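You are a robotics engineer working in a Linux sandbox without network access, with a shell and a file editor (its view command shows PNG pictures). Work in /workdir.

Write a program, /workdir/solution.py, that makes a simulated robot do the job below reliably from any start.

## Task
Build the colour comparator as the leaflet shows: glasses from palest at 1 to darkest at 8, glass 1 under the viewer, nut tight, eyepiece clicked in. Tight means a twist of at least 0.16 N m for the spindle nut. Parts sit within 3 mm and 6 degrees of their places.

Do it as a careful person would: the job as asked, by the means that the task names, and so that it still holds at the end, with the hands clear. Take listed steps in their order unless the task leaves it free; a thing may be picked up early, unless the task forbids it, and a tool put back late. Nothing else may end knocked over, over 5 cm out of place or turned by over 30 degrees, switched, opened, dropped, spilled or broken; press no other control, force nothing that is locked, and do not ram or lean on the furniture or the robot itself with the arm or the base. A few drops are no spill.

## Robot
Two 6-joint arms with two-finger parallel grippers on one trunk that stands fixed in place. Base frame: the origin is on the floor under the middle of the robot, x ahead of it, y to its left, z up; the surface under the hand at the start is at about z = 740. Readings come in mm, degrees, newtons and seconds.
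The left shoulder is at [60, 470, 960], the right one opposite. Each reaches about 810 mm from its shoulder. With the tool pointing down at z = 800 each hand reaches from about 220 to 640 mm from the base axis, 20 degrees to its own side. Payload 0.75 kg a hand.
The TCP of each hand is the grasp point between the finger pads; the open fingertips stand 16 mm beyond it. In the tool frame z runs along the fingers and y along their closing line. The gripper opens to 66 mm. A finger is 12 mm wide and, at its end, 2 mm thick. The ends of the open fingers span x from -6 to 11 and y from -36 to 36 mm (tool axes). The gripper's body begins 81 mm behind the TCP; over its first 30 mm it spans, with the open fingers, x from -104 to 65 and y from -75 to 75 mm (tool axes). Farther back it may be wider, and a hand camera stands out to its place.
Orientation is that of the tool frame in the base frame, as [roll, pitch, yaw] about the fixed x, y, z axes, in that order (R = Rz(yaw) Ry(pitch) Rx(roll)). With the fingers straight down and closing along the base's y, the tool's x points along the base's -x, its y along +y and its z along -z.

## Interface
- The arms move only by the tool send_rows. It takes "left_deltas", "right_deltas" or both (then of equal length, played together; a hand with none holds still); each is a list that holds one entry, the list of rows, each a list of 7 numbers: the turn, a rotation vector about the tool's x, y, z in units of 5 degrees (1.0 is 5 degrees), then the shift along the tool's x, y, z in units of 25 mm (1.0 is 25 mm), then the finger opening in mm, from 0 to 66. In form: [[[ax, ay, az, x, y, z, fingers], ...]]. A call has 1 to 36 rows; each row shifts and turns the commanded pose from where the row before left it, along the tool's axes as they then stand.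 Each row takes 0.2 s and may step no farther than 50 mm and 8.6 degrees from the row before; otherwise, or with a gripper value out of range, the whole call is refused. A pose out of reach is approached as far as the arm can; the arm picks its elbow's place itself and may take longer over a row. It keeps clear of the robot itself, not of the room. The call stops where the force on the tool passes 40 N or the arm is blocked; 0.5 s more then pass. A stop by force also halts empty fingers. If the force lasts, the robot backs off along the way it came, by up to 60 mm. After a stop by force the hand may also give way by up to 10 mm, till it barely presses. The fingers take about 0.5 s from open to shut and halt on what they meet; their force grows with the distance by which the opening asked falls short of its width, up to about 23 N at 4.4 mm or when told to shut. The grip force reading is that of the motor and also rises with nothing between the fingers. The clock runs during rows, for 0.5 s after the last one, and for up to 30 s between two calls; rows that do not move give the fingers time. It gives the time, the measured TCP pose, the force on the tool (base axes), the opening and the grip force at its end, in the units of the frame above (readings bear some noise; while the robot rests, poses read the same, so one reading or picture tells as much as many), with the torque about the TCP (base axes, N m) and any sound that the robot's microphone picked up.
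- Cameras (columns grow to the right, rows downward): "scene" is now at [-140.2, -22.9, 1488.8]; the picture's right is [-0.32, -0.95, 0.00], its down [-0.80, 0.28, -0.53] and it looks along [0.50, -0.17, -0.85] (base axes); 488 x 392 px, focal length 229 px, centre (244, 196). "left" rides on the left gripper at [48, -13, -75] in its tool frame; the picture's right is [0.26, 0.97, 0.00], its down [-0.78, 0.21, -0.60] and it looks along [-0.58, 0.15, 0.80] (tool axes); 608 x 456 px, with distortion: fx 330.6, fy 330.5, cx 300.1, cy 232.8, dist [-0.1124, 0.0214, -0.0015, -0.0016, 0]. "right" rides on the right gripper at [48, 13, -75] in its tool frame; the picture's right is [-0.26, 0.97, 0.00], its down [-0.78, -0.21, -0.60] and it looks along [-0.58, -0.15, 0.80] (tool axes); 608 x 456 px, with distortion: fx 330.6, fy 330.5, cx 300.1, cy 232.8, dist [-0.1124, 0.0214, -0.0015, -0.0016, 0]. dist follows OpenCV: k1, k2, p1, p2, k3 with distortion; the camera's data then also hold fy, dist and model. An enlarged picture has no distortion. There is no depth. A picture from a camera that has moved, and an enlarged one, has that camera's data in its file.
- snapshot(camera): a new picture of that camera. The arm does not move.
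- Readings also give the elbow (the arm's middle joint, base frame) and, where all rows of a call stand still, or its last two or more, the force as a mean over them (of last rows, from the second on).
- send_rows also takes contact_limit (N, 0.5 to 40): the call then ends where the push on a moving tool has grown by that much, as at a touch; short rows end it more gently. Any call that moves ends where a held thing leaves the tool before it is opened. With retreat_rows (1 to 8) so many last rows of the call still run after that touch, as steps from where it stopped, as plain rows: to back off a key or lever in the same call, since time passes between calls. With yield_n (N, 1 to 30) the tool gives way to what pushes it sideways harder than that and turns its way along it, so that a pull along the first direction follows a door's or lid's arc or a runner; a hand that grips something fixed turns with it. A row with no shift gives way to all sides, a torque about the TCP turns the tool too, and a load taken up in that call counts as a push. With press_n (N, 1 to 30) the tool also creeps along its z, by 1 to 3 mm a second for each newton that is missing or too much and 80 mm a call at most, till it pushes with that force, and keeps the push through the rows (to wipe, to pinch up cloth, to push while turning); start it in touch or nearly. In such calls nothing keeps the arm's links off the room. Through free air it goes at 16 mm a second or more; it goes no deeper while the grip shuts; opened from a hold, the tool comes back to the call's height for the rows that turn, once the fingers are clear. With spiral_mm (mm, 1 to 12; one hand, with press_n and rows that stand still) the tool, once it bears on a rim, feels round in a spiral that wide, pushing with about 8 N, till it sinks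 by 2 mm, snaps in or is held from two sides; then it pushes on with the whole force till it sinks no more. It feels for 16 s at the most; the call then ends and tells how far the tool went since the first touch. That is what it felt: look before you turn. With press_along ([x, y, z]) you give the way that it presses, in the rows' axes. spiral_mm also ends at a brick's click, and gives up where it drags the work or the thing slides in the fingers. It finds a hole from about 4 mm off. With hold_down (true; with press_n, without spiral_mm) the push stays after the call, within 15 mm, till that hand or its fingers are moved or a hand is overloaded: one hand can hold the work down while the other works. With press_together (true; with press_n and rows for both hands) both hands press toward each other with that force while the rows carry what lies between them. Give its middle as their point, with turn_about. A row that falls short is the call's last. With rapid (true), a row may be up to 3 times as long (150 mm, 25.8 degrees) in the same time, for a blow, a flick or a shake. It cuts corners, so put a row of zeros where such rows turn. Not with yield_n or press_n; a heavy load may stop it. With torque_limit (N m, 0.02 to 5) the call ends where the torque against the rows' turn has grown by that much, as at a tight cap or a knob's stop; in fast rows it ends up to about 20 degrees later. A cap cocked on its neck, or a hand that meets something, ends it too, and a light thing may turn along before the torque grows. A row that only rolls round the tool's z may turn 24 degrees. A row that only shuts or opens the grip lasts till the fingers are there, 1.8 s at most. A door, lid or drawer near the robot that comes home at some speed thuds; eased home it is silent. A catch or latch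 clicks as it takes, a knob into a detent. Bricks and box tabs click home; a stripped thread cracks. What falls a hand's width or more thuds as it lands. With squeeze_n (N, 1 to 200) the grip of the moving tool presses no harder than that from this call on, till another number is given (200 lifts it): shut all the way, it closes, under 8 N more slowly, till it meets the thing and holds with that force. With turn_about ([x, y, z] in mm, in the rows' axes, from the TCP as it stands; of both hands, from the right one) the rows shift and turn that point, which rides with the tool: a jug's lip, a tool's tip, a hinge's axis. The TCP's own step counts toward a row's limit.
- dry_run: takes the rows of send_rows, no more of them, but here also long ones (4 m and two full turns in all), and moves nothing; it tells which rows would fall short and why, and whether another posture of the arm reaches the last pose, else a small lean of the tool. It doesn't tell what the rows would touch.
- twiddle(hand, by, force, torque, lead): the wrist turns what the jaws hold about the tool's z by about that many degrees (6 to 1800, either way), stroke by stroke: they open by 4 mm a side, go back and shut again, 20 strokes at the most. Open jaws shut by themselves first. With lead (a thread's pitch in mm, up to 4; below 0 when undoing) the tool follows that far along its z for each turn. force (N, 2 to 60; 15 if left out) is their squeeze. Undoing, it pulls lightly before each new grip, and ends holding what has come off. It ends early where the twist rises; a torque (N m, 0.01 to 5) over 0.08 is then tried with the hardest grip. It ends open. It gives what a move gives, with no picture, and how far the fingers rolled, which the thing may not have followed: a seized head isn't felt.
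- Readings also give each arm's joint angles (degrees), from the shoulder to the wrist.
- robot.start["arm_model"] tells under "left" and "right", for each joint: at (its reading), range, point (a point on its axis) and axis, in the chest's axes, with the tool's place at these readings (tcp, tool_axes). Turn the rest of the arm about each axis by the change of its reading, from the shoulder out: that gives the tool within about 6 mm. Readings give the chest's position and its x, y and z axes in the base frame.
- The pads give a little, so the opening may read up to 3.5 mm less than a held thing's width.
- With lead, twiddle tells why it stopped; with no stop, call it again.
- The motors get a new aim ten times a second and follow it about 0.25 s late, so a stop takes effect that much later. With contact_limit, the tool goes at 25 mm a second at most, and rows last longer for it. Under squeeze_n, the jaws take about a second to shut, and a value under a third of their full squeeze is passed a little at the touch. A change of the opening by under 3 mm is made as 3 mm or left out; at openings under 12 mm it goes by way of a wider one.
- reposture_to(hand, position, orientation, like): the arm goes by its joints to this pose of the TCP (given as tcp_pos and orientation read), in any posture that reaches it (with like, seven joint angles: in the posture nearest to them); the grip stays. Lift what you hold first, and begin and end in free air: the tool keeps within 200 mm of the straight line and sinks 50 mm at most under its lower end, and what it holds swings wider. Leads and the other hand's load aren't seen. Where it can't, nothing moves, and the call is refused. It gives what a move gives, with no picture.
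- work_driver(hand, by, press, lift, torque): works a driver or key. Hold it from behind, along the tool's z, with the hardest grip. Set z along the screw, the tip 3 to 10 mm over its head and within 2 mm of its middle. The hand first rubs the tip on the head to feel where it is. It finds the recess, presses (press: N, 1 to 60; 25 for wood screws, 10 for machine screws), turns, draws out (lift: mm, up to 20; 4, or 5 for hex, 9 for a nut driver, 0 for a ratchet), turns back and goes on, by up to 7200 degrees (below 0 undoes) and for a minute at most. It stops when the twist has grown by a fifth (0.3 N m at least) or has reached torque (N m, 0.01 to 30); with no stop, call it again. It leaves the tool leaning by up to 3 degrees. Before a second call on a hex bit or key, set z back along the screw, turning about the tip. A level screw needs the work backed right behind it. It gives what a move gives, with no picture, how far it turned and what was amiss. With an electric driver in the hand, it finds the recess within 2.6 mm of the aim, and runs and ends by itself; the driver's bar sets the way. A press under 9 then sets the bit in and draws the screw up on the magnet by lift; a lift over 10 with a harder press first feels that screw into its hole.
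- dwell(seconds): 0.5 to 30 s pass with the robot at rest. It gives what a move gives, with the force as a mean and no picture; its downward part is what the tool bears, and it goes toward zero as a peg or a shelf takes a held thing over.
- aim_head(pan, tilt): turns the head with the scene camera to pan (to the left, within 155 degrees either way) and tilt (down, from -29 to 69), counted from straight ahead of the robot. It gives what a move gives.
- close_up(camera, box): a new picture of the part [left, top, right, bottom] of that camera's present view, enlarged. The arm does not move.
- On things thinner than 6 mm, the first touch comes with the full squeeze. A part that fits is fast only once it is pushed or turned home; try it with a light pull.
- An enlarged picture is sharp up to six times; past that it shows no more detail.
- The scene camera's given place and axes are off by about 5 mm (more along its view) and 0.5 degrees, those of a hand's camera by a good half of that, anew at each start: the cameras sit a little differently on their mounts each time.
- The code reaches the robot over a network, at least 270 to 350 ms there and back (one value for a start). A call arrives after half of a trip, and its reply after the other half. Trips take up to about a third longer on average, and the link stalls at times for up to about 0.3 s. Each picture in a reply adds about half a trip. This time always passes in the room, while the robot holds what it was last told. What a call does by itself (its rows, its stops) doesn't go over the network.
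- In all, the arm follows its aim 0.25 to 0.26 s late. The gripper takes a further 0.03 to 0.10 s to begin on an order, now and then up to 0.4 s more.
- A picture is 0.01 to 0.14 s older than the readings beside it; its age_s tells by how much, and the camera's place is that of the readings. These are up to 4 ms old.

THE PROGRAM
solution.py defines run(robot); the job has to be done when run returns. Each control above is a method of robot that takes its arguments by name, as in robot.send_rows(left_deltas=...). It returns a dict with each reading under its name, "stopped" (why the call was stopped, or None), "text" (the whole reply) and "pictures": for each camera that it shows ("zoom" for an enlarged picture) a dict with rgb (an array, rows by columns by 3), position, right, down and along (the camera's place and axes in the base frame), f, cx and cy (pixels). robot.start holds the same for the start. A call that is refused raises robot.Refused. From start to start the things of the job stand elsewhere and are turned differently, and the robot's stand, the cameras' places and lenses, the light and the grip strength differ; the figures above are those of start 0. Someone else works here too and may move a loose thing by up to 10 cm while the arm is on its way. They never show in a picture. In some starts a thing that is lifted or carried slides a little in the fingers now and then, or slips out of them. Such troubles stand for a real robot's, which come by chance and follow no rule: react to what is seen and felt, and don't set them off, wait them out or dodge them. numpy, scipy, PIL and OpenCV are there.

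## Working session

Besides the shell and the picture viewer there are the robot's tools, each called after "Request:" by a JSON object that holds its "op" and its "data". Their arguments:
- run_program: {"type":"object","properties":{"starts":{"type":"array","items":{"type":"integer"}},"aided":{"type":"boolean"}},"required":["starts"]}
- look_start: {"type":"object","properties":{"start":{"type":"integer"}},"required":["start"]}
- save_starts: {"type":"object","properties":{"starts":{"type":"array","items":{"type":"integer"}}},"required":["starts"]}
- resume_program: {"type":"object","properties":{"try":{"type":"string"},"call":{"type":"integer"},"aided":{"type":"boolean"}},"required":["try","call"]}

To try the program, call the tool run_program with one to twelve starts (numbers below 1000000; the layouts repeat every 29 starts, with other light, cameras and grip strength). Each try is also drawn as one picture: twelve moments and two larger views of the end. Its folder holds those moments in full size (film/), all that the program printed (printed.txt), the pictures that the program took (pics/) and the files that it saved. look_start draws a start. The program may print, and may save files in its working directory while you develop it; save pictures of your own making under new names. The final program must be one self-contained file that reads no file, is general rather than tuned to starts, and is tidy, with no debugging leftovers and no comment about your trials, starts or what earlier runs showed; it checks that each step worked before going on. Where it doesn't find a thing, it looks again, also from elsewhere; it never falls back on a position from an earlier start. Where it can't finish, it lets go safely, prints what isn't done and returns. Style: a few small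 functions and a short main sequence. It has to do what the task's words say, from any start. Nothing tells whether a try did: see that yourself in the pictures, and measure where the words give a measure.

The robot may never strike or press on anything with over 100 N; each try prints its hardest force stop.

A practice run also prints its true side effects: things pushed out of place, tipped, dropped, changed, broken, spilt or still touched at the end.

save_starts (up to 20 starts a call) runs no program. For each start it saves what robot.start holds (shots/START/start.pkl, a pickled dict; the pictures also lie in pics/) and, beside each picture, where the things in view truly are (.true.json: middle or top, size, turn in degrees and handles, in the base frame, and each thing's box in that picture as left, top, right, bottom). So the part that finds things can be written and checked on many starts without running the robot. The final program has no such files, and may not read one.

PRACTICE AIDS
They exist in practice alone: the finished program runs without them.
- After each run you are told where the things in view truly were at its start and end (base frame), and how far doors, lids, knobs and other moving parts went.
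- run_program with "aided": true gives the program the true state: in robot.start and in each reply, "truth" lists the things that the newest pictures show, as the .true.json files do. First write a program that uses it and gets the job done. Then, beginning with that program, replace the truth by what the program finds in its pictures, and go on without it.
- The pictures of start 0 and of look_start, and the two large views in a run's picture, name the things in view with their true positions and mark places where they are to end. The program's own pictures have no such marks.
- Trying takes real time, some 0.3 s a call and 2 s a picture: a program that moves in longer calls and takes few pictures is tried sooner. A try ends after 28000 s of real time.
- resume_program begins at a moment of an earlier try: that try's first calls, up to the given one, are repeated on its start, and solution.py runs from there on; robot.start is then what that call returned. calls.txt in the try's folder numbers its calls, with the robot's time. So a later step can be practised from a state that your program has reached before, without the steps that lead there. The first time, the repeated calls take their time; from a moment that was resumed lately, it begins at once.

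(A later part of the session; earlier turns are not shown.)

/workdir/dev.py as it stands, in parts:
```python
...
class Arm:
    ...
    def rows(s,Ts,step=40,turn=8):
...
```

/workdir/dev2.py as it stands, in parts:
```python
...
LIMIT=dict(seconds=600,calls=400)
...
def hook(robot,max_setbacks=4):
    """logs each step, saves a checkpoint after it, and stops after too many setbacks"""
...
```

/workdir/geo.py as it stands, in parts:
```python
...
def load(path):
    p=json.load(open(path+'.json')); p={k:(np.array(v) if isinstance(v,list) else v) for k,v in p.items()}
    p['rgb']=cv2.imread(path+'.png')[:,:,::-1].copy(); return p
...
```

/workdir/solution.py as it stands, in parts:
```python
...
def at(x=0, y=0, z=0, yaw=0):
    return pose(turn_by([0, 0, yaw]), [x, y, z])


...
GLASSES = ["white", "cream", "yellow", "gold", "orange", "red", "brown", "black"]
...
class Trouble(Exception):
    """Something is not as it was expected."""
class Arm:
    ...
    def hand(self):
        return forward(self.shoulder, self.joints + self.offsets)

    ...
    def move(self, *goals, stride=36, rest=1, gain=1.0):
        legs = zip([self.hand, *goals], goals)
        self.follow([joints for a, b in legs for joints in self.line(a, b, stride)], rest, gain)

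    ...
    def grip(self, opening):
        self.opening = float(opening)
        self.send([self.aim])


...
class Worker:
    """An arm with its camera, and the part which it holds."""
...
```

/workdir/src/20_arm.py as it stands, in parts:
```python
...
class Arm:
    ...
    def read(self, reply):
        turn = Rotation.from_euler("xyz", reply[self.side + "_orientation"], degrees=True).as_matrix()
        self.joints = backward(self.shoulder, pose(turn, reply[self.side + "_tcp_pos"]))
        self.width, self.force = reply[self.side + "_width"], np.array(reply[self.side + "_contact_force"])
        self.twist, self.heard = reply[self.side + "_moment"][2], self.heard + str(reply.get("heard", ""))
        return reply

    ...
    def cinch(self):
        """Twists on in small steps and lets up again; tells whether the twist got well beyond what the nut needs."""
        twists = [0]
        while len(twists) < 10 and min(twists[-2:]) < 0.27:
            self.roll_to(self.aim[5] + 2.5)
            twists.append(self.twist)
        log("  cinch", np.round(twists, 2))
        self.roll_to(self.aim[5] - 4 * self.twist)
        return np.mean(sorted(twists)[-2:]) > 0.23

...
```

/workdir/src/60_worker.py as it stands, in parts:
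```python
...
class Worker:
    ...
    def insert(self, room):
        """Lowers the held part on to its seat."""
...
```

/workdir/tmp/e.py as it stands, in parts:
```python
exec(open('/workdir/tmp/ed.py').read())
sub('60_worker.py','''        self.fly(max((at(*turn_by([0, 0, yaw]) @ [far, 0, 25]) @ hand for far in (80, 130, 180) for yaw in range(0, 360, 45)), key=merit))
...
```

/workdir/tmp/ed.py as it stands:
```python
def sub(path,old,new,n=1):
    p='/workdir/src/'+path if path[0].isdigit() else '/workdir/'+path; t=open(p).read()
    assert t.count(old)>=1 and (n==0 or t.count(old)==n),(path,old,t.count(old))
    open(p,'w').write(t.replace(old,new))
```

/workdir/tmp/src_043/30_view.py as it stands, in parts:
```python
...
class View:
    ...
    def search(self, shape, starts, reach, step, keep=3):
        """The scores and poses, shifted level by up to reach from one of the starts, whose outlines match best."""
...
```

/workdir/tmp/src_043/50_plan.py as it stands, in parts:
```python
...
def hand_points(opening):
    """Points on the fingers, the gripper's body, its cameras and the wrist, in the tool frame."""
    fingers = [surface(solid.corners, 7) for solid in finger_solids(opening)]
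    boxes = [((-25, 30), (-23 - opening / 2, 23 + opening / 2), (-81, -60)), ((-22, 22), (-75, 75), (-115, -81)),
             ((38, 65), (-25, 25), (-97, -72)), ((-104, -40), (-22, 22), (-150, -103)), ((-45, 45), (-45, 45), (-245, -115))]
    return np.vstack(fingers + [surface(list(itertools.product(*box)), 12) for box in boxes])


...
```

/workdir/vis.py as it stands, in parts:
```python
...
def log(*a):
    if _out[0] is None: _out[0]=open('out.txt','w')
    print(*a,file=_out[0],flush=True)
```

View /workdir/tmp/m.png

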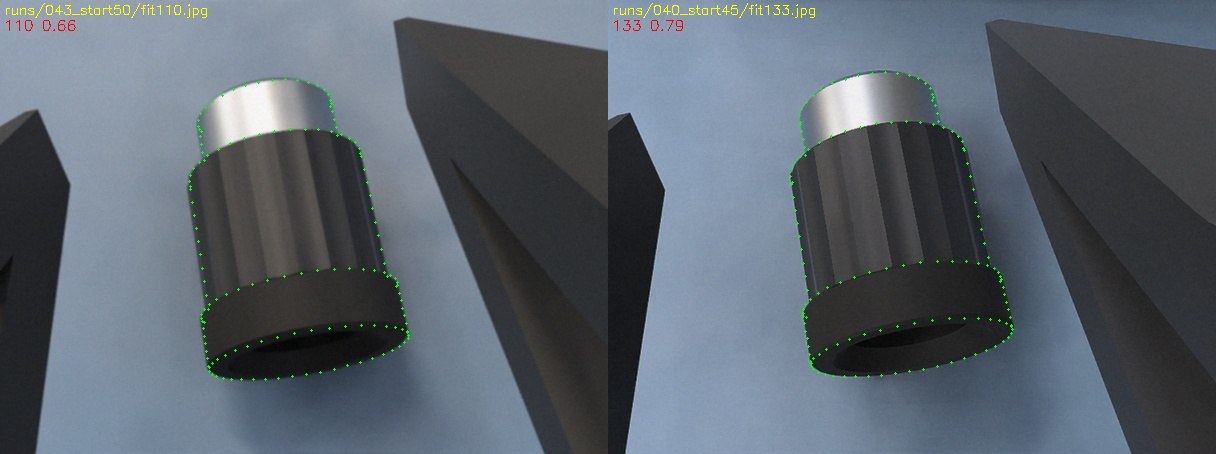

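```bash
cd /workdir && cat > tmp/a.py <<'E'
import sys; sys.path.insert(0,'/workdir')
from vis import *
import re
for d in sorted(glob.glob('runs/04[03]_start*')+glob.glob('runs/039_*')):
    t=open(d+'/out.txt').read()
    m=re.search(r'STEP tighten clock \S+ call (\d+)',t); m2=re.search(r'STEP mount_cell clock \S+ call (\d+)',t)
    if not m or not m2: continue
    C=[c for c in pickle.load(open(d+'/calls.pkl','rb')) if int(m[1])<c['n']<=int(m2[1]) and c['name']=='send_rows']
    fw,bk,ci=[],[],[]; prev=None
    for c in C:
        side='right' if 'right_deltas' in c['args'] else 'left'; rows=c['args'][side+'_deltas'][0]; r=c['reply']
        roll=sum(x[2] for x in rows)*5; j6=r[side+'_joint angles'][6]; mz=r[side+'_moment'][2]
        if 'torque_limit' in c['args']: (fw if not r['stopped'] else ci).append((mz,j6)); 
        elif roll<-150 and rows[-1][6]>30: bk.append(mz)
        elif rows[-1][6]==0 and abs(roll-2.5)<.3: ci.append((mz,j6))
        last=r
    f=np.array([x[0] for x in fw])
    print(d[5:],'fw %.3f sd %.3f n%d'%(f.mean(),f.std(),len(f)),'back %.3f'%np.mean(bk),'grip %.0f'%max(c['reply'][side+'_finger_force'] for c in C),' '.join('%.2f@%.0f'%(m,j-ci[0][1]) for m,j in ci))
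E
python - < tmp/a.py
```

```text
039_start18 fw 0.050 sd 0.032 n7 back -0.019 grip 34 -0.27@0 0.25@0 0.32@3 0.28@5
039_start22 fw 0.027 sd 0.026 n7 back -0.024 grip 33 -0.24@0 0.20@0 0.37@2 0.32@5
039_start25 fw 0.057 sd 0.015 n7 back -0.034 grip 34 -0.24@0 0.19@1 0.25@3 0.28@5 0.32@8
039_start28 fw 0.031 sd 0.006 n7 back -0.016 grip 26 -0.04@0 -0.17@-25 0.21@-25 0.26@-22 0.29@-20 0.31@-17
039_start29 fw 0.063 sd 0.038 n7 back -0.026 grip 28 -0.07@0 0.30@1 0.31@3
039_start30 fw 0.049 sd 0.030 n7 back -0.022 grip 34 -0.19@0 0.22@0 0.28@3 0.30@6
039_start32 fw 0.061 sd 0.023 n7 back -0.036 grip 30 -0.17@0 0.22@1 0.22@3 0.31@6 0.25@8 0.34@10 0.39@13
039_start34 fw 0.066 sd 0.026 n7 back -0.024 grip 28 -0.22@0 0.19@0 0.34@3 0.35@5
039_start37 fw 0.054 sd 0.029 n7 back -0.033 grip 29 -0.22@0 0.22@0 0.29@3 0.27@5
039_start39 fw 0.067 sd 0.020 n7 back -0.015 grip 30 -0.21@0 0.24@0 0.27@3 0.28@5
039_start41 fw 0.071 sd 0.037 n7 back -0.029 grip 30 -0.03@0 0.28@1 0.31@3
039_start43 fw 0.053 sd 0.031 n7 back -0.029 grip 33 -0.19@0 0.21@1 0.21@3 0.26@6 0.24@8 0.32@10 0.27@13
040_start31 fw 0.046 sd 0.021 n7 back -0.034 grip 34 -0.21@0 0.25@0 0.32@3 0.31@6
040_start33 fw 0.029 sd 0.021 n7 back -0.000 grip 33 -0.16@0 0.26@0 0.36@3 0.33@5
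040_start35 fw 0.036 sd 0.023 n7 back -0.017 grip 26 -0.19@0 0.19@1 0.21@3 0.26@6 0.23@8 0.27@10 0.29@13
040_start36 fw 0.054 sd 0.019 n7 back -0.014 grip 33 -0.22@0 0.21@0 0.30@2 0.31@5
040_start40 fw 0.056 sd 0.021 n7 back -0.026 grip 33 -0.23@0 0.26@-0 0.28@-3 0.32@-5
040_start42 fw 0.060 sd 0.033 n7 back -0.014 grip 34 -0.12@0 0.17@1 0.18@3 0.25@6 0.28@8 0.30@10
040_start44 fw 0.064 sd 0.023 n7 back -0.030 grip 34 -0.19@0 0.19@-1 0.27@-3 0.26@-6 0.26@-8 0.28@-10 0.35@-13
040_start45 fw 0.066 sd 0.030 n7 back -0.028 grip 29 -0.27@0 0.20@1 0.21@3 0.25@5 0.32@8 0.32@10
040_start46 fw 0.033 sd 0.032 n7 back -0.035 grip 28 -0.20@0 0.23@0 0.28@3 0.32@5
040_start48 fw 0.063 sd 0.017 n7 back -0.024 grip 30 -0.24@0 0.21@0 0.29@3 0.37@5
040_start49 fw 0.060 sd 0.023 n7 back -0.005 grip 34 -0.26@0 0.15@1 0.23@3 0.27@5 0.29@8
043_start50 fw 0.057 sd 0.031 n7 back -0.015 grip 33 -0.16@0 0.25@1 0.26@3 0.26@6 0.30@8 0.35@11
043_start51 fw 0.046 sd 0.027 n7 back -0.030 grip 24 -0.28@0 0.25@0 0.30@3 0.32@5
043_start52 fw 0.060 sd 0.032 n7 back -0.018 grip 26 -0.22@0 0.26@0 0.26@3 0.28@5 0.30@7
043_start53 fw 0.040 sd 0.030 n7 back -0.014 grip 26 -0.24@0 0.23@0 0.28@2 0.34@5
043_start54 fw 0.056 sd 0.015 n7 back -0.009 grip 32 -0.17@0 0.21@0 0.26@3 0.32@5 0.35@8
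043_start55 fw 0.021 sd 0.024 n7 back -0.031 grip 34 -0.22@0 0.19@-1 0.24@-3 0.25@-5 0.30@-8 0.33@-10
043_start56 fw 0.079 sd 0.028 n7 back -0.008 grip 33 -0.17@0 0.20@0 0.21@3 0.27@5 0.27@8
043_start57 fw 0.041 sd 0.016 n7 back -0.019 grip 28 -0.10@0 0.28@1 0.29@3
043_start58 fw 0.044 sd 0.029 n7 back -0.042 grip 24 -0.23@0 0.27@0 0.28@3
043_start59 fw 0.080 sd 0.014 n7 back -0.015 grip 31 -0.24@0 0.20@0 0.29@2 0.25@5 0.30@7 0.32@10
043_start60 fw 0.060 sd 0.023 n7 back -0.024 grip 34 -0.23@0 0.24@0 0.25@3 0.31@5 0.31@8
043_start67 fw 0.049 sd 0.041 n7 back -0.030 grip 33 -0.26@0 0.30@0 0.24@2 0.37@4 0.36@7
```

```bash
cd /workdir && cat > tmp/a.py <<'E'
exec(open('/workdir/tmp/ed.py').read())
sub('50_plan.py','((-104, -40), (-22, 22), (-150, -103))','((-110, -40), (-22, 22), (-150, -103))')
sub('20_arm.py','min(twists[-2:]) < 0.27','min(twists[-2:]) < 0.29')
E
python - < tmp/a.py; python build.py; (for s in 0 2 4 6 8 10; do timeout 200 python mock.py $s | tail -3 | tr '\n' ' '; echo; done > tmp/m0.txt) & (for s in 1 3 5 7 9 11; do timeout 200 python mock.py $s | tail -3| tr '\n' ' '; echo; done > tmp/m1.txt); wait; cat tmp/m0.txt tmp/m1.txt; grep -h "route eyepiece" tmp/mock?.txt tmp/mock1[01].txt | cut -c1-50
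```

```text
1704 lines
The colour comparator is built. 0 calls 672 clock 1229 cpu 16 
The colour comparator is built. 2 calls 695 clock 1283 cpu 19 
The colour comparator is built. 4 calls 646 clock 1230 cpu 16 
The colour comparator is built. 6 calls 687 clock 1286 cpu 23 
The colour comparator is built. 8 calls 836 clock 1499 cpu 31 
The colour comparator is built. 10 calls 786 clock 1459 cpu 30 
The colour comparator is built. 1 calls 663 clock 1228 cpu 16 
The colour comparator is built. 3 calls 687 clock 1235 cpu 19 
The colour comparator is built. 5 calls 753 clock 1374 cpu 28 
The colour comparator is built. 7 calls 688 clock 1317 cpu 21 
The colour comparator is built. 9 calls 788 clock 1472 cpu 30 
The colour comparator is built. 11 calls 731 clock 1330 cpu 37 
  route eyepiece right (-48, 0) cost 2.0 + 6.1 (ar
  route eyepiece right (0, 0) cost 0.0 + 0.0 None
  route eyepiece right (48, 0) cost 1.4 + 8.3 (arr
  route eyepiece right (24, 0) cost 0.8 + 0.5 None
  route eyepiece right (-48, 0) cost 2.3 + 6.3 (ar
  route eyepiece right (0, 0) cost 0.1 + 0.0 None
  route eyepiece right (60, 0) cost 1.3 + 7.9 (arr
  route eyepiece right (0, 0) cost 0.0 + 0.0 None
  route eyepiece right (0, 0) cost 0.0 + 0.0 None
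  route eyepiece right (90, 0) cost 0.0 + 12.1 (ar
  route eyepiece right (-48, 0) cost 1.9 + 6.1 (ar
  route eyepiece right (0, 0) cost 0.0 + 0.0 None
  route eyepiece right (-48, 0) cost 2.1 + 6.1 (ar
  route eyepiece right (0, 0) cost 0.0 + 0.0 None
  route eyepiece right (-90, 0) cost 4.0 + 12.1 (a
  route eyepiece right (-48, 0) cost 1.7 + 6.2 (ar
  route eyepiece right (0, 0) cost 0.0 + 0.0 None
  route eyepiece right (48, 0) cost 3.5 + 6.8 (arr
  route eyepiece right (0, 0) cost 0.0 + 0.0 None
  route eyepiece right (90, 0) cost 0.0 + 13.3 (ar
  route eyepiece right (48, 0) cost 1.5 + 7.7 (arr
  route eyepiece right (24, 0) cost 0.6 + 0.5 None
  route eyepiece right (-90, 0) cost 2.5 + 12.2 (a
  route eyepiece right (-48, 0) cost 1.7 + 6.2 (ar
  route eyepiece right (0, 0) cost 0.0 + 0.0 None
  route eyepiece right (-90, 0) cost 4.0 + 13.9 (a
  route eyepiece right (-48, 0) cost 1.7 + 7.9 (ar
  route eyepiece left (12, 0) cost 0.1 + 0.1 None
```

```bash
cd /workdir && cat > exp_drop.py <<'E'
"""recovery test: lets a few parts fall at the top of their lift"""
import sys; sys.path.insert(0,'/workdir')
import dev2, vis
from vis import *
dev2.LIMIT.update(seconds=3000,calls=1500)
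@dev2.dev
def run(robot):
    rng=np.random.default_rng(int(abs(sum(robot.start['left_tcp_pos'])+sum(robot.start['right_tcp_pos']))*10))
    drops=set(rng.choice(['filter',*GLASSES],2,replace=False))|set(rng.choice(['cover','nut','cell','shield','viewer','eyepiece'],3,replace=False))
    log('DROPS',sorted(map(str,drops)))
    fly=Worker.fly
    def dropping(self,goal):
        if self.held and self.held.name in drops:
            drops.discard(self.held.name); arm=self.arm
            arm.move(at(z=90)@arm.hand,stride=20)
            log('DROP',self.held.name,arm.hand[:3,3])
            arm.grip(arm.width+6); arm.grip(0)
            raise Trouble('test drop of '+self.held.name)
        fly(self,goal)
    Worker.fly=dropping
    dev2.hook(robot,13); vis.run(robot)
E
echo "import sys; sys.path.insert(0,'/workdir')
from exp_drop import run" > solution.py; python -c "import exp_drop"
```

```text
(no output)
```

Request:
{"op": "run_program", "data": {"starts": [40,48,28,41,29,36,50,54,56,44], "aided": true}}

```text
start 40: the program ran to its end; ended at 1722 s after 1004 calls; force stops 0; side effects: none; picture: runs/044_start40/film.png
truly, at the start (base frame, mm): comparator base middle [439.0, 80.0, 792.0], turned 177.0 degrees; daylight filter middle [422.0, 365.0, 746.0], turned -17.0 degrees; colour wheel middle [563.0, 372.0, 750.0], turned -17.0 degrees; white glass standard middle [429.0, 287.0, 747.0], turned 106.0 degrees; cream glass standard middle [365.0, 323.0, 747.0], turned 9.0 degrees; yellow glass standard middle [392.0, 479.0, 747.0], turned 115.0 degrees; gold glass standard middle [411.0, -32.0, 747.0], turned 109.0 degrees; orange glass standard middle [347.0, 188.0, 747.0], turned -115.0 degrees; red glass standard middle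 [347.0, 279.0, 747.0], turned -155.0 degrees; brown glass standard middle [636.0, 79.0, 747.0], turned -79.0 degrees; black glass standard middle [609.0, 173.0, 747.0], turned -145.0 degrees; wheel cover middle [505.0, -161.0, 748.0], turned -30.0 degrees; sample cell middle [487.0, 244.0, 777.0], turned 97.0 degrees; light shield middle [317.0, -127.0, 775.0], turned -19.0 degrees; prism viewer middle [402.0, -338.0, 753.0], turned -23.0 degrees; spindle nut middle [386.0, -96.0, 748.0], turned 36.0 degrees
truly, at the end (base frame, mm): comparator base middle [440.0, 80.0, 792.0], turned 177.0 degrees; daylight filter middle [438.0, 80.0, 776.0], turned -30.0 degrees; colour wheel middle [479.0, 78.0, 795.0], turned 177.0 degrees; white glass standard middle [438.0, 81.0, 796.0], turned 90.0 degrees; cream glass standard middle [452.0, 110.0, 796.0], turned -39.0 degrees; yellow glass standard middle [482.0, 121.0, 796.0], turned 74.0 degrees; gold glass standard middle [511.0, 107.0, 796.0], turned 123.0 degrees; orange glass standard middle [522.0, 77.0, 796.0], turned -49.0 degrees; red glass standard middle [508.0, 48.0, 796.0], turned 47.0 degrees; brown glass standard middle [477.0, 37.0, 796.0], turned -3.0 degrees; black glass standard middle [448.0, 51.0, 796.0], turned -134.0 degrees; wheel cover middle [480.0, 78.0, 812.0], turned -173.0 degrees; sample cell middle [388.0, 83.0, 800.0], turned 74.0 degrees; light shield middle [388.0, 83.0, 810.0], turned 30.0 degrees; prism viewer middle [397.0, 83.0, 848.0], turned 179.0 degrees; spindle nut middle [480.0, 78.0, 828.0], turned 21.0 degrees
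Trouble: test drop of red.
Trouble: test drop of black.
Trouble: test drop of cover.
Trouble: the nut does not take on the spindle.
Trouble: test drop of cell.
Trouble: test drop of eyepiece.
The colour comparator is built.

start 48: the program ran to its end; ended at 1531 s after 917 calls; force stops 0; side effects: none; picture: runs/044_start48/film.png
truly, at the start (base frame, mm): comparator base middle [459.0, -196.0, 792.0], turned 167.0 degrees; daylight filter middle [278.0, -202.0, 746.0], turned 90.0 degrees; colour wheel middle [525.0, 74.0, 750.0], turned -90.0 degrees; white glass standard middle [286.0, 259.0, 747.0], turned -167.0 degrees; cream glass standard middle [493.0, 263.0, 747.0], turned -25.0 degrees; yellow glass standard middle [289.0, 80.0, 747.0], turned 45.0 degrees; gold glass standard middle [383.0, -72.0, 747.0], turned 11.0 degrees; orange glass standard middle [336.0, -2.0, 747.0], turned 34.0 degrees; red glass standard middle [567.0, -16.0, 747.0], turned -31.0 degrees; brown glass standard middle [457.0, -72.0, 747.0], turned 117.0 degrees; black glass standard middle [396.0, 243.0, 747.0], turned -36.0 degrees; wheel cover middle [588.0, -380.0, 748.0], turned 93.0 degrees; sample cell middle [412.0, -422.0, 777.0], turned 78.0 degrees; light shield middle [415.0, -335.0, 775.0], turned 134.0 degrees; prism viewer middle [345.0, -522.0, 753.0], turned -52.0 degrees; spindle nut middle [294.0, -367.0, 748.0], turned -155.0 degrees
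truly, at the end (base frame, mm): comparator base middle [458.0, -199.0, 792.0], turned 165.0 degrees; daylight filter middle [456.0, -198.0, 776.0], turned 37.0 degrees; colour wheel middle [496.0, -209.0, 795.0], turned 165.0 degrees; white glass standard middle [456.0, -198.0, 796.0], turned 160.0 degrees; cream glass standard middle [475.0, -173.0, 796.0], turned -69.0 degrees; yellow glass standard middle [507.0, -168.0, 796.0], turned 8.0 degrees; gold glass standard middle [533.0, -187.0, 796.0], turned -13.0 degrees; orange glass standard middle [537.0, -219.0, 796.0], turned 9.0 degrees; red glass standard middle [518.0, -245.0, 796.0], turned 60.0 degrees; brown glass standard middle [486.0, -249.0, 796.0], turned 93.0 degrees; black glass standard middle [460.0, -230.0, 796.0], turned -177.0 degrees; wheel cover middle [497.0, -209.0, 812.0], turned -22.0 degrees; light shield middle [407.0, -186.0, 810.0], turned 150.0 degrees; prism viewer middle [416.0, -189.0, 848.0], turned 163.0 degrees; spindle nut middle [497.0, -209.0, 828.0], turned -124.0 degrees; eyepiece middle [422.0, -191.0, 871.0], turned -7.0 degrees
Trouble: test drop of filter.
Trouble: the cream is not where it was.
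Trouble: test drop of red.
Trouble: test drop of cell.
Trouble: test drop of viewer.
Trouble: test drop of eyepiece.
The colour comparator is built.

start 28: the program ran to its end; ended at 2085 s after 1124 calls; force stops 0; side effects: none; picture: runs/044_start28/film.png
truly, at the start (base frame, mm): comparator base middle [478.0, -29.0, 792.0], turned 4.0 degrees; daylight filter middle [299.0, -89.0, 746.0], turned -89.0 degrees; colour wheel middle [461.0, 149.0, 750.0], turned 126.0 degrees; white glass standard middle [310.0, 33.0, 747.0], turned 166.0 degrees; cream glass standard middle [582.0, 158.0, 747.0], turned 15.0 degrees; yellow glass standard middle [291.0, 163.0, 747.0], turned 145.0 degrees; gold glass standard middle [276.0, -154.0, 747.0], turned 108.0 degrees; orange glass standard middle [236.0, -55.0, 747.0], turned -13.0 degrees; red glass standard middle [281.0, 288.0, 747.0], turned 52.0 degrees; brown glass standard middle [349.0, 260.0, 747.0], turned 63.0 degrees; black glass standard middle [340.0, 99.0, 747.0], turned -151.0 degrees; wheel cover middle [507.0, -295.0, 748.0], turned -173.0 degrees; sample cell middle [292.0, -421.0, 777.0], turned 95.0 degrees; light shield middle [363.0, -198.0, 775.0], turned -105.0 degrees; prism viewer middle [338.0, -342.0, 753.0], turned -2.0 degrees; spindle nut middle [390.0, -133.0, 748.0], turned 95.0 degrees
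truly, at the end (base frame, mm): comparator base middle [477.0, -32.0, 792.0], turned 6.0 degrees; colour wheel middle [438.0, -36.0, 795.0], turned 7.0 degrees; white glass standard middle [479.0, -31.0, 796.0], turned 148.0 degrees; cream glass standard middle [471.0, -62.0, 796.0], turned -36.0 degrees; yellow glass standard middle [442.0, -77.0, 796.0], turned -158.0 degrees; gold glass standard middle [412.0, -69.0, 796.0], turned 87.0 degrees; orange glass standard middle [396.0, -40.0, 796.0], turned 32.0 degrees; red glass standard middle [405.0, -10.0, 796.0], turned 153.0 degrees; brown glass standard middle [433.0, 6.0, 796.0], turned -81.0 degrees; black glass standard middle [463.0, -3.0, 796.0], turned -116.0 degrees; wheel cover middle [437.0, -36.0, 812.0], turned -147.0 degrees; light shield middle [530.0, -27.0, 810.0], turned 96.0 degrees; prism viewer middle [507.0, -24.0, 846.0], turned -5.0 degrees; spindle nut middle [437.0, -36.0, 828.0], turned 172.0 degrees; eyepiece middle [490.0, -23.0, 862.0], turned -122.0 degrees
Trouble: the filter is not where it was.
Trouble: the filter does not go in.
Trouble: test drop of cream.
Trouble: test drop of yellow.
Trouble: test drop of cell.
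Trouble: test drop of shield.
Trouble: test drop of eyepiece.
Trouble: the viewer is not where it was.
Trouble: the fingers have not shut on the viewer.
Trouble: the viewer does not sit right.
Trouble: the viewer does not sit right.
Trouble: the viewer does not sit right.
Trouble: the viewer does not sit right.
Trouble: the right camera does not make out the base.
EXCEPTION     ~~~~^^^^^^^^^^^^
  File "/workdir/dev2.py", line 64, in once
    if self.setbacks>max_setbacks and step.__name__!='withdraw': raise Watchdog('too many setbacks')
                                                                 ^^^^^^^^^^^^^^^^^^^^^^^^^^^^^^^^^^^
dev2.Watchdog: too many setbacks

start 41: the program ran to its end; ended at 1603 s after 923 calls; force stops 0; side effects: none; picture: runs/044_start41/film.png
truly, at the start (base frame, mm): comparator base middle [473.0, -31.0, 792.0], turned 96.0 degrees; daylight filter middle [422.0, -253.0, 746.0], turned 95.0 degrees; colour wheel middle [487.0, 173.0, 750.0], turned -156.0 degrees; cream glass standard middle [629.0, 76.0, 747.0], turned -68.0 degrees; yellow glass standard middle [376.0, 267.0, 747.0], turned -78.0 degrees; gold glass standard middle [597.0, -160.0, 747.0], turned 31.0 degrees; orange glass standard middle [349.0, 30.0, 747.0], turned -108.0 degrees; red glass standard middle [350.0, -25.0, 747.0], turned -155.0 degrees; brown glass standard middle [513.0, -196.0, 747.0], turned 160.0 degrees; black glass standard middle [360.0, 210.0, 747.0], turned 133.0 degrees; wheel cover middle [609.0, -291.0, 748.0], turned 5.0 degrees; sample cell middle [471.0, -351.0, 777.0], turned -65.0 degrees; light shield middle [406.0, -189.0, 775.0], turned 80.0 degrees; prism viewer middle [382.0, -517.0, 753.0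], turned 3.0 degrees; spindle nut middle [290.0, 32.0, 748.0], turned -18.0 degrees; eyepiece middle [378.0, -355.0, 754.0], turned 75.0 degrees
truly, at the end (base frame, mm): comparator base middle [472.0, -32.0, 792.0], turned 95.0 degrees; daylight filter middle [471.0, -30.0, 776.0], turned 90.0 degrees; colour wheel middle [475.0, -71.0, 795.0], turned 95.0 degrees; cream glass standard middle [502.0, -40.0, 796.0], turned -74.0 degrees; yellow glass standard middle [517.0, -68.0, 796.0], turned -86.0 degrees; gold glass standard middle [507.0, -98.0, 796.0], turned 154.0 degrees; orange glass standard middle [479.0, -113.0, 796.0], turned -126.0 degrees; red glass standard middle [449.0, -103.0, 796.0], turned -162.0 degrees; brown glass standard middle [434.0, -75.0, 796.0], turned -173.0 degrees; black glass standard middle [444.0, -45.0, 796.0], turned -31.0 degrees; wheel cover middle [475.0, -72.0, 812.0], turned 1.0 degrees; light shield middle [466.0, 20.0, 810.0], turned 47.0 degrees; prism viewer middle [467.0, 11.0, 848.0], turned 95.0 degrees; spindle nut middle [475.0, -72.0, 828.0], turned 66.0 degrees; eyepiece middle [468.0, 4.0, 871.0], turned 7.0 degrees
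Trouble: test drop of red.
Trouble: the fingers do not get down round the brown.
Trouble: test drop of black.
Trouble: test drop of cover.
Trouble: test drop of cell.
Trouble: test drop of eyepiece.
The colour comparator is built.

start 29: the program ran to its end; ended at 1440 s after 879 calls; force stops 0; side effects: none; picture: runs/044_start29/film.png
truly, at the start (base frame, mm): comparator base middle [475.0, -150.0, 792.0], turned -91.0 degrees; daylight filter middle [561.0, -309.0, 746.0], turned -147.0 degrees; colour wheel middle [576.0, 189.0, 750.0], turned -11.0 degrees; white glass standard middle [420.0, 84.0, 747.0], turned -101.0 degrees; cream glass standard middle [395.0, 131.0, 747.0], turned 144.0 degrees; yellow glass standard middle [347.0, 207.0, 747.0], turned 98.0 degrees; gold glass standard middle [548.0, 89.0, 747.0], turned -7.0 degrees; orange glass standard middle [311.0, 265.0, 747.0], turned -155.0 degrees; red glass standard middle [423.0, 31.0, 747.0], turned 32.0 degrees; brown glass standard middle [340.0, -21.0, 747.0], turned -164.0 degrees; black glass standard middle [413.0, 264.0, 747.0], turned -106.0 degrees; wheel cover middle [515.0, -495.0, 748.0], turned 86.0 degrees; sample cell middle [319.0, -115.0, 777.0], turned 134.0 degrees; light shield middle [533.0, -390.0, 775.0], turned 163.0 degrees; prism viewer middle [358.0, -400.0, 753.0], turned 91.0 degrees; spindle nut middle [350.0, -236.0, 748.0], turned -151.0 degrees
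truly, at the end (base frame, mm): comparator base middle [473.0, -151.0, 792.0], turned -90.0 degrees; daylight filter middle [473.0, -153.0, 776.0], turned -147.0 degrees; colour wheel middle [473.0, -111.0, 795.0], turned -90.0 degrees; white glass standard middle [473.0, -152.0, 796.0], turned -160.0 degrees; cream glass standard middle [443.0, -140.0, 796.0], turned 11.0 degrees; yellow glass standard middle [431.0, -110.0, 796.0], turned -89.0 degrees; gold glass standard middle [443.0, -81.0, 796.0], turned -20.0 degrees; orange glass standard middle [473.0, -68.0, 796.0], turned 52.0 degrees; red glass standard middle [502.0, -80.0, 796.0], turned 0.0 degrees; brown glass standard middle [514.0, -110.0, 796.0], turned 120.0 degrees; black glass standard middle [503.0, -140.0, 796.0], turned -153.0 degrees; wheel cover middle [472.0, -110.0, 812.0], turned 128.0 degrees; sample cell middle [473.0, -203.0, 800.0], turned 124.0 degrees; light shield middle [472.0, -203.0, 810.0], turned -176.0 degrees; prism viewer middle [472.0, -193.0, 848.0], turned -89.0 degrees; spindle nut middle [472.0, -111.0, 828.0], turned -109.0 degrees
Trouble: the yellow is not where it was.
Trouble: test drop of red.
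Trouble: test drop of brown.
Trouble: test drop of nut.
Trouble: test drop of shield.
Trouble: test drop of eyepiece.
The colour comparator is built.

start 36: the program ran to its end; ended at 1558 s after 933 calls; force stops 0; side effects: none; picture: runs/044_start36/film.png
truly, at the start (base frame, mm): comparator base middle [470.0, -50.0, 792.0], turned -83.0 degrees; daylight filter middle [418.0, 142.0, 746.0], turned 102.0 degrees; colour wheel middle [551.0, 270.0, 750.0], turned -119.0 degrees; white glass standard middle [350.0, 422.0, 747.0], turned -70.0 degrees; cream glass standard middle [416.0, 272.0, 747.0], turned -150.0 degrees; yellow glass standard middle [316.0, 71.0, 747.0], turned 87.0 degrees; gold glass standard middle [333.0, 295.0, 747.0], turned -53.0 degrees; orange glass standard middle [412.0, 360.0, 747.0], turned -153.0 degrees; red glass standard middle [605.0, -80.0, 747.0], turned 56.0 degrees; brown glass standard middle [357.0, 164.0, 747.0], turned -104.0 degrees; wheel cover middle [608.0, -309.0, 748.0], turned -146.0 degrees; sample cell middle [430.0, -316.0, 777.0], turned -70.0 degrees; light shield middle [301.0, -38.0, 775.0], turned -126.0 degrees; prism viewer middle [339.0, -455.0, 753.0], turned 97.0 degrees; spindle nut middle [383.0, -263.0, 748.0], turned -168.0 degrees; eyepiece middle [596.0, -424.0, 754.0], turned 174.0 degrees
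truly, at the end (base frame, mm): comparator base middle [430.0, -89.0, 792.0], turned -70.0 degrees; daylight filter middle [430.0, -91.0, 776.0], turned 133.0 degrees; colour wheel middle [415.0, -52.0, 795.0], turned -71.0 degrees; white glass standard middle [428.0, -90.0, 796.0], turned 48.0 degrees; cream glass standard middle [396.0, -88.0, 796.0], turned 140.0 degrees; yellow glass standard middle [375.0, -64.0, 796.0], turned 67.0 degrees; gold glass standard middle [377.0, -33.0, 796.0], turned 1.0 degrees; orange glass standard middle [401.0, -11.0, 796.0], turned -62.0 degrees; red glass standard middle [433.0, -14.0, 796.0], turned -21.0 degrees; brown glass standard middle [454.0, -37.0, 796.0], turned -174.0 degrees; wheel cover middle [416.0, -51.0, 812.0], turned 175.0 degrees; light shield middle [447.0, -137.0, 810.0], turned -145.0 degrees; prism viewer middle [443.0, -129.0, 848.0], turned -68.0 degrees; spindle nut middle [416.0, -51.0, 828.0], turned -125.0 degrees; eyepiece middle [441.0, -123.0, 871.0], turned 96.0 degrees
Trouble: test drop of orange.
Trouble: test drop of black.
Trouble: the nut does not take on the spindle.
Trouble: test drop of shield.
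Trouble: test drop of viewer.
Trouble: test drop of eyepiece.
The colour comparator is built.

start 50: the program ran to its end; ended at 1452 s after 885 calls; force stops 0; side effects: none; picture: runs/044_start50/film.png
truly, at the start (base frame, mm): comparator base middle [435.0, -90.0, 792.0], turned -90.0 degrees; daylight filter middle [306.0, 11.0, 746.0], turned -180.0 degrees; colour wheel middle [508.0, 215.0, 750.0], turned -66.0 degrees; white glass standard middle [351.0, 151.0, 747.0], turned -27.0 degrees; cream glass standard middle [339.0, 241.0, 747.0], turned 48.0 degrees; yellow glass standard middle [480.0, 96.0, 747.0], turned -171.0 degrees; gold glass standard middle [235.0, 354.0, 747.0], turned -61.0 degrees; orange glass standard middle [328.0, 368.0, 747.0], turned -153.0 degrees; red glass standard middle [343.0, 93.0, 747.0], turned -144.0 degrees; brown glass standard middle [323.0, -100.0, 747.0], turned 69.0 degrees; wheel cover middle [452.0, -327.0, 748.0], turned 166.0 degrees; sample cell middle [315.0, -218.0, 777.0], turned 38.0 degrees; light shield middle [542.0, -203.0, 775.0], turned -166.0 degrees; prism viewer middle [309.0, -511.0, 753.0], turned -75.0 degrees; spindle nut middle [277.0, -88.0, 748.0], turned -171.0 degrees; eyepiece middle [321.0, -408.0, 754.0], turned -132.0 degrees
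truly, at the end (base frame, mm): comparator base middle [432.0, -92.0, 792.0], turned -88.0 degrees; daylight filter middle [432.0, -94.0, 776.0], turned -177.0 degrees; colour wheel middle [430.0, -54.0, 795.0], turned -88.0 degrees; white glass standard middle [431.0, -95.0, 796.0], turned -11.0 degrees; cream glass standard middle [401.0, -83.0, 796.0], turned 96.0 degrees; yellow glass standard middle [388.0, -54.0, 796.0], turned 138.0 degrees; gold glass standard middle [399.0, -24.0, 796.0], turned 135.0 degrees; orange glass standard middle [428.0, -11.0, 796.0], turned 32.0 degrees; red glass standard middle [458.0, -22.0, 796.0], turned -97.0 degrees; brown glass standard middle [472.0, -51.0, 796.0], turned 17.0 degrees; wheel cover middle [430.0, -52.0, 812.0], turned 149.0 degrees; light shield middle [433.0, -144.0, 810.0], turned -174.0 degrees; prism viewer middle [432.0, -135.0, 848.0], turned -87.0 degrees; spindle nut middle [430.0, -52.0, 828.0], turned -156.0 degrees; eyepiece middle [432.0, -128.0, 871.0], turned -76.0 degrees
Trouble: the white is not where it was.
Trouble: test drop of red.
Trouble: test drop of black.
Trouble: test drop of cover.
Trouble: test drop of cell.
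Trouble: test drop of eyepiece.
The colour comparator is built.

start 54: the program ran to its end; ended at 1809 s after 1055 calls; force stops 0; side effects: none; picture: runs/044_start54/film.png
truly, at the start (base frame, mm): comparator base middle [468.0, -54.0, 792.0], turned -86.0 degrees; daylight filter middle [453.0, -270.0, 746.0], turned -132.0 degrees; colour wheel middle [610.0, 183.0, 750.0], turned -7.0 degrees; white glass standard middle [419.0, 270.0, 747.0], turned 67.0 degrees; cream glass standard middle [598.0, -9.0, 747.0], turned -44.0 degrees; yellow glass standard middle [350.0, 292.0, 747.0], turned -33.0 degrees; gold glass standard middle [434.0, 211.0, 747.0], turned -10.0 degrees; orange glass standard middle [512.0, 268.0, 747.0], turned 0.0 degrees; red glass standard middle [555.0, 279.0, 747.0], turned -59.0 degrees; brown glass standard middle [383.0, 90.0, 747.0], turned -158.0 degrees; black glass standard middle [598.0, -105.0, 747.0], turned 89.0 degrees; wheel cover middle [561.0, -270.0, 748.0], turned -87.0 degrees; sample cell middle [663.0, -169.0, 777.0], turned -117.0 degrees; light shield middle [491.0, -439.0, 775.0], turned 95.0 degrees; prism viewer middle [379.0, -402.0, 753.0], turned 90.0 degrees; spindle nut middle [348.0, -180.0, 748.0], turned -66.0 degrees
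truly, at the end (base frame, mm): comparator base middle [421.0, -74.0, 792.0], turned -69.0 degrees; colour wheel middle [407.0, -37.0, 795.0], turned -68.0 degrees; white glass standard middle [423.0, -75.0, 796.0], turned -23.0 degrees; cream glass standard middle [391.0, -75.0, 796.0], turned -14.0 degrees; yellow glass standard middle [368.0, -52.0, 796.0], turned 150.0 degrees; gold glass standard middle [368.0, -20.0, 796.0], turned -104.0 degrees; orange glass standard middle [391.0, 2.0, 796.0], turned -41.0 degrees; red glass standard middle [423.0, 2.0, 796.0], turned -63.0 degrees; brown glass standard middle [446.0, -21.0, 796.0], turned 144.0 degrees; wheel cover middle [407.0, -37.0, 812.0], turned -95.0 degrees; light shield middle [441.0, -123.0, 810.0], turned 152.0 degrees; prism viewer middle [437.0, -114.0, 848.0], turned -69.0 degrees; spindle nut middle [406.0, -37.0, 828.0], turned 127.0 degrees; eyepiece middle [435.0, -108.0, 871.0], turned 102.0 degrees
Trouble: test drop of yellow.
Trouble: test drop of gold.
Trouble: the gold is not where it was.
Trouble: test drop of nut.
Trouble: stopped in row 7 (right hand): the held thing left the tool; the commanded pose is now the measured one.
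Trouble: the nut lies the other way round.
Trouble: test drop of viewer.
Trouble: test drop of cell.
The colour comparator is built.

start 56: the program ran to its end; ended at 1659 s after 991 calls; force stops 0; side effects: none; picture: runs/044_start56/film.png
truly, at the start (base frame, mm): comparator base middle [535.0, -202.0, 792.0], turned -77.0 degrees; colour wheel middle [586.0, 24.0, 750.0], turned 86.0 degrees; cream glass standard middle [458.0, 44.0, 747.0], turned 104.0 degrees; yellow glass standard middle [429.0, 1.0, 747.0], turned 102.0 degrees; gold glass standard middle [427.0, 277.0, 747.0], turned -158.0 degrees; orange glass standard middle [345.0, -131.0, 747.0], turned -63.0 degrees; red glass standard middle [512.0, 135.0, 747.0], turned -40.0 degrees; brown glass standard middle [367.0, -35.0, 747.0], turned -59.0 degrees; black glass standard middle [402.0, -109.0, 747.0], turned 161.0 degrees; wheel cover middle [588.0, -528.0, 748.0], turned -6.0 degrees; sample cell middle [390.0, -234.0, 777.0], turned -47.0 degrees; light shield middle [384.0, -338.0, 775.0], turned 176.0 degrees; prism viewer middle [364.0, -573.0, 753.0], turned -143.0 degrees; spindle nut middle [448.0, -371.0, 748.0], turned -28.0 degrees; eyepiece middle [446.0, -477.0, 754.0], turned 103.0 degrees
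truly, at the end (base frame, mm): comparator base middle [533.0, -201.0, 792.0], turned -75.0 degrees; colour wheel middle [523.0, -163.0, 795.0], turned -74.0 degrees; cream glass standard middle [502.0, -199.0, 796.0], turned 54.0 degrees; yellow glass standard middle [483.0, -174.0, 796.0], turned 58.0 degrees; gold glass standard middle [487.0, -142.0, 796.0], turned 106.0 degrees; orange glass standard middle [512.0, -122.0, 796.0], turned 7.0 degrees; red glass standard middle [543.0, -126.0, 796.0], turned -67.0 degrees; brown glass standard middle [563.0, -151.0, 796.0], turned 106.0 degrees; black glass standard middle [560.0, -183.0, 796.0], turned 161.0 degrees; wheel cover middle [523.0, -162.0, 812.0], turned 80.0 degrees; sample cell middle [546.0, -252.0, 800.0], turned 6.0 degrees; light shield middle [547.0, -252.0, 810.0], turned -109.0 degrees; prism viewer middle [544.0, -243.0, 848.0], turned -76.0 degrees; spindle nut middle [522.0, -163.0, 828.0], turned 159.0 degrees; eyepiece middle [543.0, -236.0, 871.0], turned 15.0 degrees
Trouble: the filter does not go in.
Trouble: test drop of gold.
Trouble: test drop of orange.
Trouble: test drop of nut.
Trouble: the nut lies the other way round.
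Trouble: test drop of cell.
Trouble: test drop of shield.
The colour comparator is built.

start 44: the program ran to its end; ended at 1540 s after 917 calls; force stops 0; side effects: none; picture: runs/044_start44/film.png
truly, at the start (base frame, mm): comparator base middle [477.0, 79.0, 792.0], turned -83.0 degrees; colour wheel middle [550.0, 307.0, 750.0], turned 73.0 degrees; white glass standard middle [640.0, 166.0, 747.0], turned 45.0 degrees; cream glass standard middle [394.0, 360.0, 747.0], turned -55.0 degrees; yellow glass standard middle [391.0, 298.0, 747.0], turned -97.0 degrees; gold glass standard middle [606.0, 101.0, 747.0], turned -165.0 degrees; orange glass standard middle [326.0, 257.0, 747.0], turned 34.0 degrees; red glass standard middle [471.0, 469.0, 747.0], turned 41.0 degrees; brown glass standard middle [345.0, 68.0, 747.0], turned -144.0 degrees; black glass standard middle [351.0, 354.0, 747.0], turned -110.0 degrees; wheel cover middle [560.0, -153.0, 748.0], turned 74.0 degrees; sample cell middle [328.0, -222.0, 777.0], turned 134.0 degrees; light shield middle [440.0, -115.0, 775.0], turned -106.0 degrees; prism viewer middle [349.0, -326.0, 753.0], turned -126.0 degrees; spindle nut middle [349.0, -163.0, 748.0], turned -115.0 degrees; eyepiece middle [494.0, -267.0, 754.0], turned -129.0 degrees
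truly, at the end (base frame, mm): comparator base middle [446.0, 100.0, 792.0], turned -71.0 degrees; colour wheel middle [433.0, 137.0, 795.0], turned -71.0 degrees; white glass standard middle [446.0, 98.0, 796.0], turned 96.0 degrees; cream glass standard middle [415.0, 100.0, 796.0], turned -179.0 degrees; yellow glass standard middle [393.0, 124.0, 796.0], turned -98.0 degrees; gold glass standard middle [396.0, 156.0, 796.0], turned -8.0 degrees; orange glass standard middle [419.0, 177.0, 796.0], turned 84.0 degrees; red glass standard middle [451.0, 175.0, 796.0], turned 16.0 degrees; brown glass standard middle [472.0, 151.0, 796.0], turned -113.0 degrees; black glass standard middle [470.0, 120.0, 796.0], turned -126.0 degrees; wheel cover middle [433.0, 137.0, 812.0], turned 114.0 degrees; light shield middle [464.0, 51.0, 810.0], turned -69.0 degrees; prism viewer middle [462.0, 59.0, 848.0], turned -72.0 degrees; spindle nut middle [433.0, 138.0, 828.0], turned -50.0 degrees; eyepiece middle [460.0, 66.0, 871.0], turned -27.0 degrees; blue-capped vial middle [335.0, -845.0, 756.0], turned -86.0 degrees
Trouble: test drop of cream.
Trouble: test drop of orange.
Trouble: test drop of cell.
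Trouble: test drop of viewer.
Trouble: test drop of eyepiece.
The colour comparator is built.
```

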